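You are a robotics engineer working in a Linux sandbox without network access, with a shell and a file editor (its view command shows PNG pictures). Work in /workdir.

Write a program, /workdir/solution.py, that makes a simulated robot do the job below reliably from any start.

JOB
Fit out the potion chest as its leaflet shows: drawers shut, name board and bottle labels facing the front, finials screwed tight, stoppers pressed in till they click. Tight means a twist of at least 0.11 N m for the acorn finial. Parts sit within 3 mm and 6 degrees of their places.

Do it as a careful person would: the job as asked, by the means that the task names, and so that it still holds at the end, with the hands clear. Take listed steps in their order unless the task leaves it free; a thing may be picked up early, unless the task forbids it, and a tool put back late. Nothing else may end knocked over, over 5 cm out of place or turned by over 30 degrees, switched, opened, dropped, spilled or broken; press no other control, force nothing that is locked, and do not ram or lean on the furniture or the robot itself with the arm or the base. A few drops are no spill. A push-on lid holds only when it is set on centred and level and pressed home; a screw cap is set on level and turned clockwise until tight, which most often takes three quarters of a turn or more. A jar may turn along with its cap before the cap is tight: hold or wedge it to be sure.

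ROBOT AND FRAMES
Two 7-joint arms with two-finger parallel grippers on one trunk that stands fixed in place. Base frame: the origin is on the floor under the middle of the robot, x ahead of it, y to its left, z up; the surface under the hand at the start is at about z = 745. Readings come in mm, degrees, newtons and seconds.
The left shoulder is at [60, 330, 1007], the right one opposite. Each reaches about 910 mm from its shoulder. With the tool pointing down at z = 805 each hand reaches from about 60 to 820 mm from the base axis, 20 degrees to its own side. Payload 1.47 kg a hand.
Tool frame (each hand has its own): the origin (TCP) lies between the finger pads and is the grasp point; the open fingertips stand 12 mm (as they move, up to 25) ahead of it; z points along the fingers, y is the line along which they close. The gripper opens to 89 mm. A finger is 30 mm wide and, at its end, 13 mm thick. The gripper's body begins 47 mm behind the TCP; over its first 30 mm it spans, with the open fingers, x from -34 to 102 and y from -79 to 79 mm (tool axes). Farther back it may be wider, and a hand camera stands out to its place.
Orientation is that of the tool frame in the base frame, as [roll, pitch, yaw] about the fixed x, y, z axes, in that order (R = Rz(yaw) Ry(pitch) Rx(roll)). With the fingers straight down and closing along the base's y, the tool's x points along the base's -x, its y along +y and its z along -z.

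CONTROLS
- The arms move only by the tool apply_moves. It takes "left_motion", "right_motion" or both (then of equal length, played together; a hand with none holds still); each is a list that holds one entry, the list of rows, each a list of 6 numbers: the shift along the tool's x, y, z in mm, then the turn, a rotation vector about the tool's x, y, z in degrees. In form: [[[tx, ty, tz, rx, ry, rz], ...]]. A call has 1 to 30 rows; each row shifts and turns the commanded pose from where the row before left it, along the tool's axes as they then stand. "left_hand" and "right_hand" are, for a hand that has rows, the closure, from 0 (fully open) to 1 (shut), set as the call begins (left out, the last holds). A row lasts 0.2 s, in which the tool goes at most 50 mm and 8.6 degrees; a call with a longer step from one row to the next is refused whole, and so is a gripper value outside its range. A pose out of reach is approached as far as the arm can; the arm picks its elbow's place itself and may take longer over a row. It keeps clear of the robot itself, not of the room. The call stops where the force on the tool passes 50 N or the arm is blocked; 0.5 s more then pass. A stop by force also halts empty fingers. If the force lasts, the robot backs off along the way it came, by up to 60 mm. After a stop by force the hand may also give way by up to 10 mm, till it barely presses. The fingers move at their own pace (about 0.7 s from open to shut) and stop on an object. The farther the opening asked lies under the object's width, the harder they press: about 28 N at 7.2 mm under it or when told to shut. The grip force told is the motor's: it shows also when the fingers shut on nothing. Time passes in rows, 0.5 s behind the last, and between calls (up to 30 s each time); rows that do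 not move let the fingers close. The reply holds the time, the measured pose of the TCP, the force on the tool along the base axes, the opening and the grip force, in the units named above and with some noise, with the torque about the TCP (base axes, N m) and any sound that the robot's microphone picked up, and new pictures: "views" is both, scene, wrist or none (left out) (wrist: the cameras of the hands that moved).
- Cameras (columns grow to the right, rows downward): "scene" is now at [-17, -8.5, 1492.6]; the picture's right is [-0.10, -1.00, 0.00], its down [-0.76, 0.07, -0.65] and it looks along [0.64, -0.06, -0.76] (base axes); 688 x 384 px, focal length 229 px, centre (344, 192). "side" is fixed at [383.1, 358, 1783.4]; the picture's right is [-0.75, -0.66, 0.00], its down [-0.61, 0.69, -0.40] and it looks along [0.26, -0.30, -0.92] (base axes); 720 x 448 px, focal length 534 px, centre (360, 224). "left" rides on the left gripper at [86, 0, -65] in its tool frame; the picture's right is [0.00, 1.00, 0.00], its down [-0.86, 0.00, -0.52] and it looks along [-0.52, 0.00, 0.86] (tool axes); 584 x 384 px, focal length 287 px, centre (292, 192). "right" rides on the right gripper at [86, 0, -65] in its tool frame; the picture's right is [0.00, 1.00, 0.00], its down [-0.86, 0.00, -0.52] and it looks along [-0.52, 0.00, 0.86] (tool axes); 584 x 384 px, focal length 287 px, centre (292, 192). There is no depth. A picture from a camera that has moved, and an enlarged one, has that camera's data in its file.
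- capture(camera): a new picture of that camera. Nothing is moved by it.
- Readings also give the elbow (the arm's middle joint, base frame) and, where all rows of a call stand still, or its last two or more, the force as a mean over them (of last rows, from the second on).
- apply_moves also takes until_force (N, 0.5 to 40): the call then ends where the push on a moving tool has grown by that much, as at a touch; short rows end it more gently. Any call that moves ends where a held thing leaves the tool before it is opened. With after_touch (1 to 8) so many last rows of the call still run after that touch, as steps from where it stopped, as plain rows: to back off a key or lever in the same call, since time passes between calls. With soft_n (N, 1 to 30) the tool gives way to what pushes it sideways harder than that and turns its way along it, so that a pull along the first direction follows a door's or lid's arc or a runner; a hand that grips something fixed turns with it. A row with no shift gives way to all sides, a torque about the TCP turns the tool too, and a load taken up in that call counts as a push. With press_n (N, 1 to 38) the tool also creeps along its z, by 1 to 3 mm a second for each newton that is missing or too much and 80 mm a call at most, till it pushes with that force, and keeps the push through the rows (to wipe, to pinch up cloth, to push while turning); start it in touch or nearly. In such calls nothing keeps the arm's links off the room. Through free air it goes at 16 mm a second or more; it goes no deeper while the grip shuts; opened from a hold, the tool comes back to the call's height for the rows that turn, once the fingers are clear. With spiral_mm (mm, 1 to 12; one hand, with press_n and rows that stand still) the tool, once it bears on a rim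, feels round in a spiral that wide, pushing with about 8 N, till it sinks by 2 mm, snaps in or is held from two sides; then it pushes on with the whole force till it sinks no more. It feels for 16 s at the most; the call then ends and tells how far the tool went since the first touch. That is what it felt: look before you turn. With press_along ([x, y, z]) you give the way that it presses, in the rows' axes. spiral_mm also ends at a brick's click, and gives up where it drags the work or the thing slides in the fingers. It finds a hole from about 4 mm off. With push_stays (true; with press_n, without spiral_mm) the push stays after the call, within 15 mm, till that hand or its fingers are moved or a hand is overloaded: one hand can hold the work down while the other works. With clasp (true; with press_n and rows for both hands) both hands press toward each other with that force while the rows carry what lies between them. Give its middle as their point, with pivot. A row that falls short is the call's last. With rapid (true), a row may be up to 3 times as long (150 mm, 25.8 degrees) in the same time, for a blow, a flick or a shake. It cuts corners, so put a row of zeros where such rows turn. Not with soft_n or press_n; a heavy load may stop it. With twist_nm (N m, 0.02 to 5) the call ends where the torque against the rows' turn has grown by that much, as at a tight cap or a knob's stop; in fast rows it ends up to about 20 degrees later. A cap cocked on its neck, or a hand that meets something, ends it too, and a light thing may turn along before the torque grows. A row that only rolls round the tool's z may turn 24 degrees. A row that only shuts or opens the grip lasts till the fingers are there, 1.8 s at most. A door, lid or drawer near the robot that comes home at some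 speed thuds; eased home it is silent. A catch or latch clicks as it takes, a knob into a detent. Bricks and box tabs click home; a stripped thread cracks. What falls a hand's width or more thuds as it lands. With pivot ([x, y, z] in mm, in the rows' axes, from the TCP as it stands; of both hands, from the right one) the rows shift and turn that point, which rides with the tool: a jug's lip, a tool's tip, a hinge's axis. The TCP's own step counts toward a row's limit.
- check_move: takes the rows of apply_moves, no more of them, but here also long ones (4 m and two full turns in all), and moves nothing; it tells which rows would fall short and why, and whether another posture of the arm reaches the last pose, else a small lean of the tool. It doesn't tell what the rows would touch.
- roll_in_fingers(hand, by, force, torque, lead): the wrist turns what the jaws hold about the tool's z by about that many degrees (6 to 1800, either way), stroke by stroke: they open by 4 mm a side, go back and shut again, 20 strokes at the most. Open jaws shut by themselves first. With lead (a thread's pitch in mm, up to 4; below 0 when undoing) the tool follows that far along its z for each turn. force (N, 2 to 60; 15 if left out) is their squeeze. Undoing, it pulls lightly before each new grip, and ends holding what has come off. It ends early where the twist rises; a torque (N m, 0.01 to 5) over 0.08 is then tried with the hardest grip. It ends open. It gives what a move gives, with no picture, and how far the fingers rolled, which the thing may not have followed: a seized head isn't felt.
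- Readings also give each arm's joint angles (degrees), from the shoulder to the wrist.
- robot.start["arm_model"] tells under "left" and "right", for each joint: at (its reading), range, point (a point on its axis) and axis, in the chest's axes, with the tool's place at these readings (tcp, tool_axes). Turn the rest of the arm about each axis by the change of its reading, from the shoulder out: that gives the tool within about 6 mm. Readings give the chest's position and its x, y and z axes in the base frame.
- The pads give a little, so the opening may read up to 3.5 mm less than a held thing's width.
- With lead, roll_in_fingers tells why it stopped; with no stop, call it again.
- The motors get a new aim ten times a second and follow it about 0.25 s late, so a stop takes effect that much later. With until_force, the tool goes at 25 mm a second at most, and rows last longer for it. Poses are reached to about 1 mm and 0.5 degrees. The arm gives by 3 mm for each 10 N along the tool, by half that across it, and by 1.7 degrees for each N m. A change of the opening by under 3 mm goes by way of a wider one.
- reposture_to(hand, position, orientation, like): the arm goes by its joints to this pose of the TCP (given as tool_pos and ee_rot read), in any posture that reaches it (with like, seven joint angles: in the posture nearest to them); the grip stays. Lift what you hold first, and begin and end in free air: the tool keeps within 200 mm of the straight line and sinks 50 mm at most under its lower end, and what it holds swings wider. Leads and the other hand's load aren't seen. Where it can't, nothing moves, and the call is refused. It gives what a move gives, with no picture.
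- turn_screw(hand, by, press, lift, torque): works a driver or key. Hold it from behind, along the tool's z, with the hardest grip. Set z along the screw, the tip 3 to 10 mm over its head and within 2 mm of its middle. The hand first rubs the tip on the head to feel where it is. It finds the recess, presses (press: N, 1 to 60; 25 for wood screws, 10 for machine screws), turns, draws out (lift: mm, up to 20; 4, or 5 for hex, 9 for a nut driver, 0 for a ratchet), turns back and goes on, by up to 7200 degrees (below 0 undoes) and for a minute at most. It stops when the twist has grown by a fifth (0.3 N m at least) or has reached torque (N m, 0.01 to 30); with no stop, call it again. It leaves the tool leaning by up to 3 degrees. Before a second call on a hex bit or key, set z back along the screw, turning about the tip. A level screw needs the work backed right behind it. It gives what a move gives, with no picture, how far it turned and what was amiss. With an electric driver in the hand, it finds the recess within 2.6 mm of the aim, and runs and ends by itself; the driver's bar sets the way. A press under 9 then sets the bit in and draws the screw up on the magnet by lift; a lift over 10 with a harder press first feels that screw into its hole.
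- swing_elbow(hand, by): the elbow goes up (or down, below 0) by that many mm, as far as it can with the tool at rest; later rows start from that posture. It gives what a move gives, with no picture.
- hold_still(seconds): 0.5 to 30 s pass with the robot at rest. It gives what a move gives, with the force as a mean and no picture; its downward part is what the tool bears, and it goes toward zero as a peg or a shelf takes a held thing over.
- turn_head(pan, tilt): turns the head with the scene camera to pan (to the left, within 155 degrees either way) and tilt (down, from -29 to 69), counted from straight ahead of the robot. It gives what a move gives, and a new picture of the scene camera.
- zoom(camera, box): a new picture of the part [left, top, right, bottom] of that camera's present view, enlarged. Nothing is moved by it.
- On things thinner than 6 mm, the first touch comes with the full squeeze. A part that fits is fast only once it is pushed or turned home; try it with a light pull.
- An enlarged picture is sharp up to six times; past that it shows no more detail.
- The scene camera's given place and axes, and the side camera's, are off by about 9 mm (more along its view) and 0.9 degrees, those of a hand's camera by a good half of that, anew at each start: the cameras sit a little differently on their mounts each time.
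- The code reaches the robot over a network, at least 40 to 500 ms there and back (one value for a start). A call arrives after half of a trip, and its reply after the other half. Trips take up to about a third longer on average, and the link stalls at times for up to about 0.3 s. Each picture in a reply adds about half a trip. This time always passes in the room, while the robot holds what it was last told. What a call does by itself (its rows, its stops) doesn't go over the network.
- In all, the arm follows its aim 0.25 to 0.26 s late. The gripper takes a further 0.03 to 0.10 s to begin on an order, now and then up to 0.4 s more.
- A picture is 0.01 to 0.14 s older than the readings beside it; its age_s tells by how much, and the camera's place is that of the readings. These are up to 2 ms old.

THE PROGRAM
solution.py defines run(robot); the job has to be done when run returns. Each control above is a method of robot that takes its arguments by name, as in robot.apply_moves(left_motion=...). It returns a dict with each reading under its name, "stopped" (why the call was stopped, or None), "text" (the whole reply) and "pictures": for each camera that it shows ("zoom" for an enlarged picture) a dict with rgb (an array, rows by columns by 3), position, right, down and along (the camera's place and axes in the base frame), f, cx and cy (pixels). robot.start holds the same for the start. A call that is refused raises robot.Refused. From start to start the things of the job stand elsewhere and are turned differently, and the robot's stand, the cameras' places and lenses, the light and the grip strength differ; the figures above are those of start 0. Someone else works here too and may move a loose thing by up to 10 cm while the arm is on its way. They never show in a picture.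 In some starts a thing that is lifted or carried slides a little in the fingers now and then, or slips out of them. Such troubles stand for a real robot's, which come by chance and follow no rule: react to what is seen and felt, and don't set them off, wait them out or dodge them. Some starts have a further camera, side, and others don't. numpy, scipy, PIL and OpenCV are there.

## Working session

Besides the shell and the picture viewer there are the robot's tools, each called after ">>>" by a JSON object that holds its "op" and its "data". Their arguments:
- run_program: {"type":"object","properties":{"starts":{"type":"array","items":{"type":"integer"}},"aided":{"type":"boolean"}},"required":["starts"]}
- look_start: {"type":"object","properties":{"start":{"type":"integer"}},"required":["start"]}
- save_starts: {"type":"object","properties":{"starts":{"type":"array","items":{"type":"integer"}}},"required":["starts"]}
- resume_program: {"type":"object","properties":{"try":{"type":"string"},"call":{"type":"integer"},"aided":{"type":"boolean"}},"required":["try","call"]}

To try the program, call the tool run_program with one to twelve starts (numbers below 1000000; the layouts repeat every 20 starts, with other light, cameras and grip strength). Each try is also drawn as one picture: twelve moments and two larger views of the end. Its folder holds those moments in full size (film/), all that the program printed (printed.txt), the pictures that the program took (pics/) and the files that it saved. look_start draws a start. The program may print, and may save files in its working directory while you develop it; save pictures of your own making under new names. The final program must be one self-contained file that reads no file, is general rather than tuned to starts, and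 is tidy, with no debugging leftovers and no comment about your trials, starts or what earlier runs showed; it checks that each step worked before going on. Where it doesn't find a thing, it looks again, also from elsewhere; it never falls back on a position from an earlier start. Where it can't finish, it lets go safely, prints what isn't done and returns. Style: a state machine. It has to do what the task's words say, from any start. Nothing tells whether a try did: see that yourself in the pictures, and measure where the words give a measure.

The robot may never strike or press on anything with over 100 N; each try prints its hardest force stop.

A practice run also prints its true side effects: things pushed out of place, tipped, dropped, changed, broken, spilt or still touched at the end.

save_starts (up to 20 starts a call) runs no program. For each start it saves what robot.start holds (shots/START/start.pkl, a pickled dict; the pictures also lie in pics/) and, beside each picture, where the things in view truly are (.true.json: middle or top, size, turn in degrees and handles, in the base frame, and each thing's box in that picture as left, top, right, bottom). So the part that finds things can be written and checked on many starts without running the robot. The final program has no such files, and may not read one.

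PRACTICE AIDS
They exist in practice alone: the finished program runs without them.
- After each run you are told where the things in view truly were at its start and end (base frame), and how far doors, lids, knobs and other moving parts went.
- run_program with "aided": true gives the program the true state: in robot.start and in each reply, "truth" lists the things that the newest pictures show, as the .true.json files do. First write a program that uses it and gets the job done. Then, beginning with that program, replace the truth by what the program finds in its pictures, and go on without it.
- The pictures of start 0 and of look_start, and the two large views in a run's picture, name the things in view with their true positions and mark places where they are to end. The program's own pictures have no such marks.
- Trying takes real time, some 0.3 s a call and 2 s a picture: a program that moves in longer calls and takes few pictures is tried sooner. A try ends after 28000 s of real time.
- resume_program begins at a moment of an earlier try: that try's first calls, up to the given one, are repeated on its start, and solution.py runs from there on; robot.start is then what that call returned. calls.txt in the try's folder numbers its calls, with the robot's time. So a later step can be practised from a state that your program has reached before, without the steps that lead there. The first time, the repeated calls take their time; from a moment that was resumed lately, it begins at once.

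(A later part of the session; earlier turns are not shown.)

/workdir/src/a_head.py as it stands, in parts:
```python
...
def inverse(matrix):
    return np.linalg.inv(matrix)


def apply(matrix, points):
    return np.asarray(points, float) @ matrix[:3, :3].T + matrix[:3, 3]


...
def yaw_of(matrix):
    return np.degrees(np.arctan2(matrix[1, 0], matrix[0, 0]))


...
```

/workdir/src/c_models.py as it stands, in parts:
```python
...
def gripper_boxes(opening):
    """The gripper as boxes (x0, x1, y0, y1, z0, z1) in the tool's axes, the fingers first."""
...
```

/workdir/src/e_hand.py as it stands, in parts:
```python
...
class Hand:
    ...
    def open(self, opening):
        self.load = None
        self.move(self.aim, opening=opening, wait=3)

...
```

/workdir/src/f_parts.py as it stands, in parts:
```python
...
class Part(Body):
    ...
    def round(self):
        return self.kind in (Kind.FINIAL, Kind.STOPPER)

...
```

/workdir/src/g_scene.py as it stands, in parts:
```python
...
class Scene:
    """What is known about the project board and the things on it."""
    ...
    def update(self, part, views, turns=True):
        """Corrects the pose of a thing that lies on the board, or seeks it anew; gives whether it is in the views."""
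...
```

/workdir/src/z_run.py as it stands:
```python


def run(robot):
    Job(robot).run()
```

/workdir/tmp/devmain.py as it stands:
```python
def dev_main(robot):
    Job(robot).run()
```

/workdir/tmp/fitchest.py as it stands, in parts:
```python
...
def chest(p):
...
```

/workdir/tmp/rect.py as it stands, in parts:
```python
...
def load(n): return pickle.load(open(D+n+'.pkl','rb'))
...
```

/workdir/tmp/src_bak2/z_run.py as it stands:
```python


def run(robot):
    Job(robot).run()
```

```bash
cd /workdir/tmp && cat > t15.py <<'E'
from lib import *
for run,call,tools in (('026_start58',252,[(643.7,62.5,862),(638.2,59.5,890.8),(640,60,880)]),):
    St=pickle.load(open(f'/workdir/runs/{run}/states.pkl','rb'));n,st,S=[x for x in St if x[0]<=call][-1]
    sc=Scene();allp=[sc.chest]+sc.parts;sc.board.where=S['board']
    for p,d in zip(allp,S['parts']): vars(p).update(d)
    aim=S['hands'][1]['aim'];print(st,sc.chest.middle,yaw_of(sc.chest.where),yaw_of(aim),allp[5].middle)
    for t in tools:
        T=aim.copy();T[:3,3]=t;P=np.vstack([apply(p.where,p.shape.cloud) for p in allp[:6]]);L=apply(inverse(T),P);r=np.hypot(*L[:,:2].T);print(gap(T,gripper_boxes(33.8),P),L[np.argsort(r)[:3]].round())
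E
python t15.py; grep -a "fit chest" ../runs/026_start58/trace.txt | awk '{print $(NF-3),$(NF-2),$NF}' | uniq | sed -n '20,60p' | tr '\n' ';'; ls ../start0/pics ../shots/0/pics
```

```text
GRASP [577.42 -96.2  854.45] -91.60778271965971 72.86877032273867 [619.67   0.14 959.1 ]
11.691146839580263 [[-53.  -1. 108.]
 [-54.   1.  99.]
 [-54.  -4. -94.]]
9.398292020972486 [[-48.   4. 137.]
 [-49.   0. -65.]
 [-49.   0. -63.]]
8.261462915293246 [[-49.   2. 126.]
 [-50.  -1. -76.]
 [-50.  -1. -74.]]
[576.77 -97.21 -91.5;[575.05 -97.65 -92.9;[575.96 -97.45 -91.7;[575.38 -97.64 -91.9;[577.42 -96.2 -91.6;[576.6 -95.76 -93.3;[568.9 -93.45 -87.3;[566.87 -94.32 -86.4;[566.7 -94.51 -86.4;[565.69 -94.66 -86.4;[565.68 -94.66 -86.4;[566.88 -94.68 -86.3;[566.89 -94.68 -86.3;-94.91 855. -86.4;[566.67 -94.56 -86.4;[566.67 -94.57 -86.4;[566.74 -94.97 -86.4;[566.74 -94.78 -86.4;[566.42 -94.6 -86.4;[566.43 -94.86 -86.3;[566.36 -94.75 -86.3;[566.58 -94.62 -86.3;[566.57 -94.62 -86.3;[566.43 -94.83 -86.3;[566.38 -94.83 -86.3;[566.37 -94.83 -86.3;[566.25 -94.56 -86.3;[567.1 -94.91 -86.4;[567.12 -94.88 -86.4;[567.08 -95.08 -86.4;[567.14 -95.03 -86.4;[566.78 -94.88 -86.4;[566.91 -94.21 -86.4;[566.91 -94.4 -86.4;[566.93 -94.39 -86.4;[566.53 -94.62 -86.4;[566.52 -94.62 -86.4;[566.1 -94.65 -86.3;[566.47 -94.29 -86.4;[566.46 -94.29 -86.4;[566.27 -94.66 -86.3;../shots/0/pics:
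000_left.json
000_left.png
000_left.true.json
000_right.json
000_right.png
000_right.true.json
000_scene.json
000_scene.png
000_scene.true.json
000_side.json
000_side.png
000_side.true.json

../start0/pics:
000_left.json
000_left.png
000_right.json
000_right.png
000_scene.json
000_scene.png
000_side.json
000_side.png
```

```bash
cd /workdir; ls; cat build.sh; wc -l src/*.py; ls tmp | head -100; ls -d runs/* 2>/dev/null | tail -30
```

```text
__pycache__
build.sh
pics
runs
shots
solution.py
src
start0
tmp
#!/bin/bash
# build.sh final | dev [main file]
cd /workdir
cat src/[a-y]_*.py > solution.py
if [ "$1" != final ]; then cat tmp/dev.py ${2:-tmp/devmain.py} >> solution.py; else cat src/z_run.py >> solution.py; fi
python -m py_compile solution.py && wc -l solution.py
  192 src/a_head.py
   82 src/b_colours.py
  117 src/c_models.py
  245 src/d_vision.py
  169 src/e_hand.py
  102 src/f_parts.py
  166 src/g_scene.py
   73 src/h_paths.py
  204 src/i_plans.py
  499 src/j_job.py
    4 src/z_run.py
 1853 total
a.txt
arm.py
b.txt
ba.py
ba2.py
base.py
dev.py
devmain.py
ed.py
exp.py
eyes.pkl
f.sh
fitchest.py
fitcol.py
fitparts.py
holds.py
lay.py
lib.py
m.png
m2.png
mont.py
old_pix.pkl
pfit.py
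pix_a.pkl
pix_b.pkl
prof
r_cf0.png
r_cf1.png
r_ck0.png
r_cp0.png
r_cp2.png
r_cp3.png
r_ct0.png
r_dr1.png
r_fi0.png
r_leafz0.png
r_leafz1.png
r_leafz2.png
r_leafz3.png
r_nb0.png
r_nb1.png
rect.py
replay.py
resmain.py
resume.py
scene0.png
scene1.png
sec.sh
sfm.py
side0.png
side1.png
src_bak1
src_bak2
t1.py
t10.py
t11.py
t12.py
t13.py
t14.py
t15.py
t2.py
t3.py
t4.py
t5.py
t6.py
t7.py
t7b.py
t8.py
t9.py
tplan.py
tr.sh
v1.py
v2.py
v3.py
v4.py
v5.py
v6.py
v7.py
runs/012_start8
runs/013_start2
runs/013_start8
runs/014_start8
runs/015_start8
runs/016_start8
runs/017_start8
runs/018_start8
runs/019_start8
runs/020_start8
runs/021_start8
runs/022_start8
runs/023_start8
runs/024_start8
runs/025_start40
runs/025_start41
runs/025_start42
runs/025_start43
runs/025_start44
runs/025_start45
runs/025_start46
runs/025_start47
runs/026_start43
runs/026_start46
runs/026_start47
runs/026_start50
runs/026_start51
runs/026_start52
runs/026_start54
runs/026_start58
```

```bash
cd /workdir; cat src/a_head.py src/b_colours.py src/c_models.py
```

```text
"""Fits out the potion chest as its leaflet shows.

The order is the leaflet's: drawers, name board, finials, bottles, stoppers.
Things are found by fitting models of them to the hand cameras' pictures, and
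a state machine (class Job) takes each part from where it lies to its place.

Lengths are in mm, angles in degrees, forces in N.  A pose is a 4 x 4 matrix.
The chest's axes are x to the right, y to the back and z up, seen from its
front; every part has the same axes when it sits in its place.
"""
from dataclasses import dataclass, field
from enum import Enum, auto
from functools import cached_property, lru_cache
from itertools import chain, product

import cv2
import numpy as np
from scipy.spatial import ConvexHull
from scipy.spatial.transform import Rotation


# ------------------------------------------------------------------ geometry

UP = np.array([0.0, 0.0, 1.0])


def pose(place=(0, 0, 0), turn=(0, 0, 0)):
    """The pose with this origin and this rotation vector."""
    matrix = np.eye(4)
    matrix[:3, :3] = cv2.Rodrigues(np.radians(np.array(turn, float)))[0]
    matrix[:3, 3] = place
    return matrix


def upright(place, yaw=0.0):
    return pose(place, (0, 0, yaw))


def spun(matrix, angle):
    """The pose turned about its own z."""
    return matrix @ upright((0, 0, 0), angle)


def framed(place, axes):
    """The pose with this origin and these x, y and z axes."""
    matrix = pose(place)
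    matrix[:3, :3] = Rotation.from_matrix(np.transpose(axes)).as_matrix()
    return matrix


def inverse(matrix):
    return np.linalg.inv(matrix)


def apply(matrix, points):
    return np.asarray(points, float) @ matrix[:3, :3].T + matrix[:3, 3]


def rotation_of(matrix):
    return np.degrees(cv2.Rodrigues(np.array(matrix[:3, :3]))[0].ravel())


def yaw_of(matrix):
    return np.degrees(np.arctan2(matrix[1, 0], matrix[0, 0]))


def tilt_of(matrix):
    """The angle between a pose's z and its parent's."""
    return np.degrees(np.arccos(np.clip(matrix[2, 2], -1, 1)))


def wrap(angle):
    return (angle + 180) % 360 - 180


def best_of(entries):
    """The entry whose first item, its score, is the highest."""
    return max(entries, key=lambda entry: entry[0])


def length(vector):
    return float(np.linalg.norm(vector))


def unit(vectors):
    return vectors / np.maximum(np.linalg.norm(vectors, axis=-1, keepdims=True), 1e-9)


def nudged(matrix, shift, turn=(0, 0, 0)):
    """The pose shifted, and turned about its own origin, in its parent's axes."""
    result = pose(turn=turn) @ matrix
    result[:3, 3] = matrix[:3, 3] + shift
    return result


def raised(matrix, height):
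    return nudged(matrix, height * UP)


def difference(first, last):
    """The shift and the turn, in the parent's axes, that take one pose to another."""
    return last[:3, 3] - first[:3, 3], rotation_of(last @ inverse(first))


def between(first, last, step, turn):
    """Poses from after the first to the last, at most a step and a turn apart."""
    shift, angle = difference(first, last)
    count = max(1, int(np.ceil(max(length(shift) / step, length(angle) / turn))))
    return [nudged(first, shift * i / count, angle * i / count) for i in range(1, count + 1)]


def box(x0, x1, y0, y1, z0, z1):
    return np.array(list(product((x0, x1), (y0, y1), (z0, z1))), float)


def oval(half_x, half_y, corners=32):
    angles = np.arange(corners) * 2 * np.pi / corners
    return np.c_[half_x * np.cos(angles), half_y * np.sin(angles)]


def rounded_square(half, radius):
    arc = radius * oval(1, 1, 12)[:4] + half - radius
    return np.vstack([arc * signs for signs in product((1, -1), repeat=2)])


def loft(outline, *levels):
    """An outline repeated at each (scale, height)."""
    return np.vstack([np.c_[outline * scale, np.full(len(outline), z)] for scale, z in levels])


def lathe(*levels):
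    """A round body through each (radius, height)."""
    return loft(oval(1, 1), *levels)


class Shape:
    """A thing's model: convex pieces, each given as (colour, corner points)."""

    def __init__(self, pieces, spacing=1.5):
        self.colours = [COLOUR_INDEX[colour] for colour, _ in pieces]
        self.corners = np.vstack([points for _, points in pieces])
        self.low, self.high = self.corners.min(0), self.corners.max(0)
        self.middle = (self.low + self.high) / 2
        self.radius = np.linalg.norm(self.corners - self.middle, axis=1).max()
        self.hulls = [ConvexHull(points) for _, points in pieces]
        self.planes = [np.unique(np.round(hull.equations, 5), axis=0) for hull in self.hulls]
        self.balls = [(hull.points.mean(0), np.linalg.norm(hull.points - hull.points.mean(0), axis=1).max())
                      for hull in self.hulls]
        self.spacing = spacing

    @cached_property
    def edges(self):
        """Rows of a point on an edge, the edge's direction and the normals of its two faces."""
        rows = []
        for hull in self.hulls:
            normals = hull.equations[:, :3]
            for face, neighbours in enumerate(hull.neighbors):
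                for opposite, other in enumerate(neighbours):
                    if other > face and normals[face] @ normals[other] < 0.9999:
                        start, end = hull.points[np.delete(hull.simplices[face], opposite)]
                        count = round(length(end - start) / self.spacing)
                        rows += [(start + (end - start) * (i + 0.5) / count, unit(end - start),
                                  normals[face], normals[other]) for i in range(count)]
        return np.array(rows)

    @cached_property
    def cloud(self):
        """Points all over the surface, for checking clearances."""
        points, gap = [], 2 * self.spacing
        for hull in self.hulls:
            for triangle in hull.points[hull.simplices]:
                count = int(np.linalg.norm(triangle - np.roll(triangle, 1, 0), axis=1).max() / gap) + 1
                i, j = np.triu_indices(count + 1)
                points.append(np.c_[i, j - i, count - j] / count @ triangle)
        points = np.vstack(points)
        return points[np.unique(np.floor(points / gap), axis=0, return_index=True)[1]]

    def cast(self, where, origin, rays):
        """For unit rays from an origin: the distance, colour and normal of what each hits first."""
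        origin, rays = apply(inverse(where), origin), rays @ where[:3, :3]
        depth, colour, normal = np.full(len(rays), np.inf), np.full(len(rays), -1), np.zeros((len(rays), 3))
        for planes, (centre, radius), paint in zip(self.planes, self.balls, self.colours):
            towards = centre - origin
            near = np.flatnonzero(towards @ towards - (rays @ towards) ** 2 < radius ** 2)
            slope = rays[near] @ planes[:, :3].T + 1e-12
            crossing = -(planes[:, :3] @ origin + planes[:, 3]) / slope
            entries = np.where(slope < 0, crossing, -np.inf)
            entry = entries.max(1, initial=0.0)
            hit = (entry < np.where(slope > 0, crossing, np.inf).min(1)) & (entry < depth[near])
            depth[near[hit]], colour[near[hit]] = entry[hit], paint
            normal[near[hit]] = planes[entries[hit].argmax(1), :3]
        return depth, colour, normal


# ------------------------------------------------------------------- colours

# Each material's shades, as hue, saturation and log brightness, each followed by its
# spread, in a picture that is balanced so that the project board shows as BOARD_RGB.
BOARD_RGB = np.array([190.0, 158.0, 104.0])
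COLOURS = {
    "board": [(38, 1.5, 0.44, 0.03, 0.05, 0.14), (38, 1.5, 0.46, 0.03, -0.03, 0.14),
              (37, 1.5, 0.47, 0.03, -0.23, 0.23)],
    "grey": [(55, 4.4, 0.09, 0.03, -0.13, 0.14), (48, 1.5, 0.10, 0.03, -0.14, 0.14)],
    "black": [(52, 6.4, 0.23, 0.05, -1.29, 0.24), (44, 1.5, 0.38, 0.06, -1.53, 0.14),
              (40, 1.5, 0.24, 0.04, -1.64, 0.35)],
    "wood": [(32, 1.5, 0.55, 0.06, -0.35, 0.15), (34, 1.5, 0.44, 0.05, -0.53, 0.18),
             (34, 1.5, 0.52, 0.03, -0.64, 0.14), (32, 1.5, 0.58, 0.08, -0.76, 0.25)],
    "green": [(80, 1.5, 0.37, 0.03, -0.82, 0.14), (73, 4.7, 0.41, 0.03, -1.12, 0.16),
              (76, 4.5, 0.46, 0.04, -1.70, 0.52)],
    "cream": [(43, 1.9, 0.32, 0.03, 0.04, 0.18), (39, 1.7, 0.37, 0.03, -0.27, 0.17),
              (38, 1.5, 0.45, 0.04, -0.67, 0.33)],
    "pink": [(3, 2.0, 0.39, 0.03, -0.10, 0.27), (11, 3.6, 0.53, 0.03, -0.61, 0.15),
             (9, 3.8, 0.58, 0.03, -0.98, 0.23)],
    "blue": [(213, 1.5, 0.35, 0.05, -0.39, 0.25), (216, 1.5, 0.37, 0.10, -1.39, 0.44),
             (214, 1.5, 0.18, 0.06, -1.43, 0.32), (276, 68.8, 0.10, 0.03, -1.55, 0.28)],
    "gold": [(40, 1.5, 0.78, 0.05, -0.04, 0.25), (37, 1.5, 0.88, 0.04, -0.41, 0.15)],
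    "purple": [(292, 5.7, 0.36, 0.07, -0.69, 0.21), (350, 13.5, 0.30, 0.03, -0.87, 0.25),
               (313, 12.5, 0.33, 0.06, -0.88, 0.23), (16, 7.5, 0.38, 0.04, -0.92, 0.31)],
    "teal": [(166, 2.8, 0.51, 0.07, -0.57, 0.22), (154, 6.3, 0.39, 0.05, -0.74, 0.25),
             (113, 21.3, 0.27, 0.03, -0.91, 0.20), (68, 15.6, 0.34, 0.04, -0.95, 0.27)],
    "orange": [(25, 2.0, 0.74, 0.08, -0.21, 0.26), (25, 1.5, 0.79, 0.03, -0.44, 0.23)],
    "red": [(7, 4.0, 0.59, 0.10, -0.28, 0.23), (3, 2.4, 0.66, 0.06, -0.37, 0.22),
            (12, 3.7, 0.69, 0.03, -0.62, 0.16), (20, 4.2, 0.63, 0.04, -0.63, 0.23)],
    "cork": [(25, 1.5, 0.47, 0.06, -0.55, 0.14), (25, 1.5, 0.54, 0.05, -0.77, 0.15),
             (26, 1.5, 0.64, 0.04, -1.10, 0.22)],
}
COLOUR_INDEX = {name: index for index, name in enumerate(COLOURS)}
COLOUR_STEP = 3
COLOUR_LEVELS = 256 // COLOUR_STEP + 1


def hue_saturation_brightness(rgb):
    hsv = cv2.cvtColor(np.float32(rgb).reshape(1, -1, 3), cv2.COLOR_RGB2HSV)[0]
    return hsv[:, 0], hsv[:, 1], np.log((hsv[:, 2] + 1) / BOARD_RGB[0])


@lru_cache(maxsize=None)
def colour_table():
    """For each cell of the RGB cube, the probability of each material."""
    cells = (np.indices((COLOUR_LEVELS,) * 3).reshape(3, -1).T + 0.5) * COLOUR_STEP
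    hue, saturation, brightness = hue_saturation_brightness(cells)
    grain = np.float32(1.5 / cells.max(1))
    table = np.zeros((len(cells), len(COLOURS)), np.float32)
    for column, shades in zip(table.T, COLOURS.values()):
        for mean_h, spread_h, mean_s, spread_s, mean_b, spread_b in shades:
            spread_h = np.minimum(np.hypot(spread_h, 50 * grain / (saturation + 0.02)), 130)
            spread_s = np.hypot(spread_s, grain)
            distance = ((wrap(hue - mean_h) / spread_h) ** 2 + ((saturation - mean_s) / spread_s) ** 2
                        + ((brightness - mean_b) / spread_b) ** 2)
            column += (1 + distance / 8) ** -5.5 / (spread_h * spread_s * spread_b * len(shades))
    return table / (table.sum(1, keepdims=True) + 1e-4)


def unburnt(image):
    """A picture with its burnt-out channels made up as for a warm colour like the board's."""
    red, green, blue = image.transpose(2, 0, 1)
    green = np.where((green > 250) & (blue < 248), np.maximum(green, 1.33 * blue), green)
    red = np.where((red > 250) & (blue < 248), np.maximum(red, 1.18 * green), red)
    return np.dstack([red, green, blue])


def balance(pixels):
    """The gains that give the project board, the largest bright tan area, its nominal colour."""
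    hue, saturation, brightness = hue_saturation_brightness(pixels)
    tan = (hue > 22) & (hue < 62) & (saturation > 0.28) & (saturation < 0.68)
    if tan.sum() < 200:
        return np.ones(3)
    logs = np.log(pixels[tan] + 1)
    mode = np.median(logs[brightness[tan] >= np.percentile(brightness[tan], 70)], axis=0)
    for _ in range(5):
        gaps = logs - mode
        near = (np.ptp(gaps, axis=1) < 0.1) & (np.abs(gaps.mean(1)) < 0.2)
        mode = logs[near].mean(0) if near.any() else mode
    return BOARD_RGB / np.exp(mode)


# ------------------------------------------------------------------- the kit

BOARD_HALF = np.array([310.0, 170.0])
BOARD_THICKNESS, RACK_FLOOR = 9.0, 2.5
BAY_FLOOR, BAY_FRONT, BAY_BACK, BAY_PITCH = 16.4, -45.0, 42.5, 66.25
CHEST_TOP, SOCKET_FLOOR, SOCKET_Y = 76.9, 64.0, -13.15
POST_X, POST_Y, POST_TOP, SLOT_FLOOR = 95.5, 39.0, 189.5, 148.4
STUD_X, STUD_TOP = 97.5, 201.0
DRAWER_HALF = np.array([27.85, 42.8])
KNOB_LENGTH, KNOB_HEIGHT = 15.3, 12.5
BOTTLE_HEIGHT, PLUG_LENGTH = 70.0, 9.3

# For each bottle: its outline, its label's half width and its socket's x.
BOTTLES = {
    "purple": (rounded_square(13.43, 2.6), 10.45, -75.0),
    "teal": (oval(15.46, 15.46, 48), 10.45, -25.0),
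    "orange": (oval(17.13, 17.13, 6), 7.65, 25.0),
    "red": (oval(17.9, 12.2, 48), 10.4, 75.0),
}


def chest_shape():
    ceiling = 55.2
    pieces = [("green", box(-108, 108, -47.1, 50.9, 64.1, CHEST_TOP)),
              ("wood", box(-106, 106, BAY_FRONT, 49.4, ceiling, 64.1)),
              ("green", box(-106, 106, BAY_BACK, 49.4, BAY_FLOOR, ceiling)),
              ("green", box(-106, 106, BAY_FRONT, 49.4, 9.4, BAY_FLOOR)),
              ("green", np.vstack([box(-110.3, 110.3, -48.6, 50.9, 0, 6.8), box(-108.8, 108.8, -47.2, 49.9, 0, 9.4)]))]
    for side in (-1, 1):
        pieces += [("green", points * (side, 1, 1)) for points in (
            box(28.65, 37.6, BAY_FRONT, BAY_BACK, BAY_FLOOR, ceiling), box(94.9, 106, BAY_FRONT, BAY_BACK, BAY_FLOOR, ceiling),
            box(85, 106, 30, 47.9, CHEST_TOP, SLOT_FLOOR), box(90, 106, 30, 47.9, SLOT_FLOOR, POST_TOP),
            box(85, 90, 30, 36, SLOT_FLOOR, POST_TOP), box(85, 90, 41.9, 47.9, SLOT_FLOOR, POST_TOP))]
        pieces.append(("gold", lathe((2.9, POST_TOP), (2.9, STUD_TOP - 1), (2, STUD_TOP)) + (side * STUD_X, POST_Y, 0)))
    for outline, _, x in BOTTLES.values():
        mouth = outline + 0.95 * unit(outline)
        pieces.append(("wood", loft(mouth, (1, CHEST_TOP - 0.1), (1, CHEST_TOP + 0.02)) + (x, SOCKET_Y, 0)))
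    return Shape(pieces, spacing=3.0)


def drawer_shape(colour):
    x, y = DRAWER_HALF
    pieces = [(colour, box(-x, x, -y, 5.6 - y, 0, 38)),
              (colour, np.vstack([box(-x, x, y - 7, y - 4, 0, 38), box(1.5 - x, x - 1.5, y - 7, y, 1.5, 36.5)])),
              (colour, box(-x, 3.8 - x, 5.6 - y, y - 7, 0, 38)), (colour, box(x - 3.8, x, 5.6 - y, y - 7, 0, 38)),
              (colour, box(3.8 - x, x - 3.8, 5.6 - y, y - 7, 0, 1)),
              ("wood", box(3.8 - x, x - 3.8, 5.6 - y, y - 7, 1, 3.5))]
    on_front = pose((0, -y, KNOB_HEIGHT), (90, 0, 0))
    pieces += [("gold", apply(on_front, lathe((3.3, 0), (3.3, 10)))),
               ("gold", apply(on_front, lathe((7.2, 10), (7.2, 14), (5.1, KNOB_LENGTH))))]
    return Shape(pieces, spacing=2.0)


def name_board_shape():
    arch = loft(oval(69.7, 17.8, 40)[:21] + (0, 40), (1, -2.4), (1, 2.4))[:, [0, 2, 1]]
    return Shape([("black", box(-89, 89, -2.4, 2.4, 0, 40)), ("black", arch),
                  ("cream", box(-70.1, 70.1, -2.5, -2.3, 6, 37.5))], spacing=2.0)


def bottle_shape(colour):
    outline, half, _ = BOTTLES[colour]
    front = outline[outline[:, 1] < -0.5 * outline[:, 1].max()]
    front = front[np.argsort(front[:, 0])]
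    across = np.linspace(-half, half, 7)
    label = np.c_[across, np.interp(across, *front.T)]
    label = np.vstack([label - (0, 0.15), label[[0, -1]] + (0, 0.3)])
    return Shape([(colour, loft(outline, (1, 0), (1, 47.1), (0.8, 50))), (colour, lathe((11.25, 50), (8.1, 57.7))),
                  (colour, lathe((8.1, 57.7), (9.8, BOTTLE_HEIGHT))), ("cream", loft(label, (1, 20.4), (1, 43.6))),
                  ("black", lathe((6.9, BOTTLE_HEIGHT - 0.1), (6.9, BOTTLE_HEIGHT + 0.02)))])


def finial_shape():
    return Shape([("gold", lathe((10.4, 0), (13, 4), (13, 13.5))),
                  ("gold", lathe((12.2, 13.5), (11.9, 21), (8.5, 28.1), (3.6, 31.7), (1.8, 33)))])


def stopper_shape():
    return Shape([("cork", lathe((9.6, PLUG_LENGTH), (10.45, 10.2), (10.4, 13), (9.9, 22.1), (8, 25.1), (3.2, 26.6))),
                  ("wood", lathe((4.6, 0), (5.85, 1.8), (5.85, PLUG_LENGTH)))])


def board_shape():
    x, y = BOARD_HALF
    return Shape([("board", box(-x, x, -y, y, -BOARD_THICKNESS, 0))], spacing=6.0)


def fixture_shapes():
    """In the project board's axes: the stoppers' rack, the name board's stand and the room that the leaflet takes."""
    rack = Shape([("wood", box(30, 250, -152, -118, 0, 12))], spacing=2.0)
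    stand = Shape([("wood", box(-210, -90, 120, 132, 0, 12)), ("wood", box(-210, -90, 138, 150, 0, 12))], spacing=2.0)
    leaflet = Shape([("grey", np.vstack([box(-480, 40, 200, 420, -9, 0), box(-480, 40, 290, 330, 0, 260)]))], spacing=6.0)
    return rack, stand, leaflet


def fingertip_reach(opening):
    """How far the fingertips stand ahead of the TCP; the finger links swing on an arc."""
    return np.sqrt(55 ** 2 - (opening / 2 - 9) ** 2) - 30.04


def gripper_boxes(opening):
    """The gripper as boxes (x0, x1, y0, y1, z0, z1) in the tool's axes, the fingers first."""
    inner, tip = opening / 2, fingertip_reach(opening)
    one_side = [(-15, 15, inner, inner + 13, tip - 32, tip), (-18, 18, inner, inner + 22, tip - 50, tip - 32),
                (-20, 20, inner, inner + 35, tip - 70, tip - 50)]
    boxes = [(x0, x1, *sorted((side * y0, side * y1)), z0, z1)
             for x0, x1, y0, y1, z0, z1 in one_side for side in (1, -1)]
    return np.array(boxes + [(-34, 34, -50, 50, -77, -47), (-42, 42, -58, 58, -150, -77), (-50, 50, -50, 50, -300, -150),
                             (60, 106, -22, 22, -100, -45), (34, 106, -15, 15, -165, -100)], float)


@lru_cache(maxsize=None)
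def finger_shape(opening):
    """The fingers as the hand's own camera sees them."""
    grown = gripper_boxes(opening)[:6] + (-1, 1, -0.3, 0.3, -1, 1)
    return Shape([("black", box(*limits)) for limits in grown])
```

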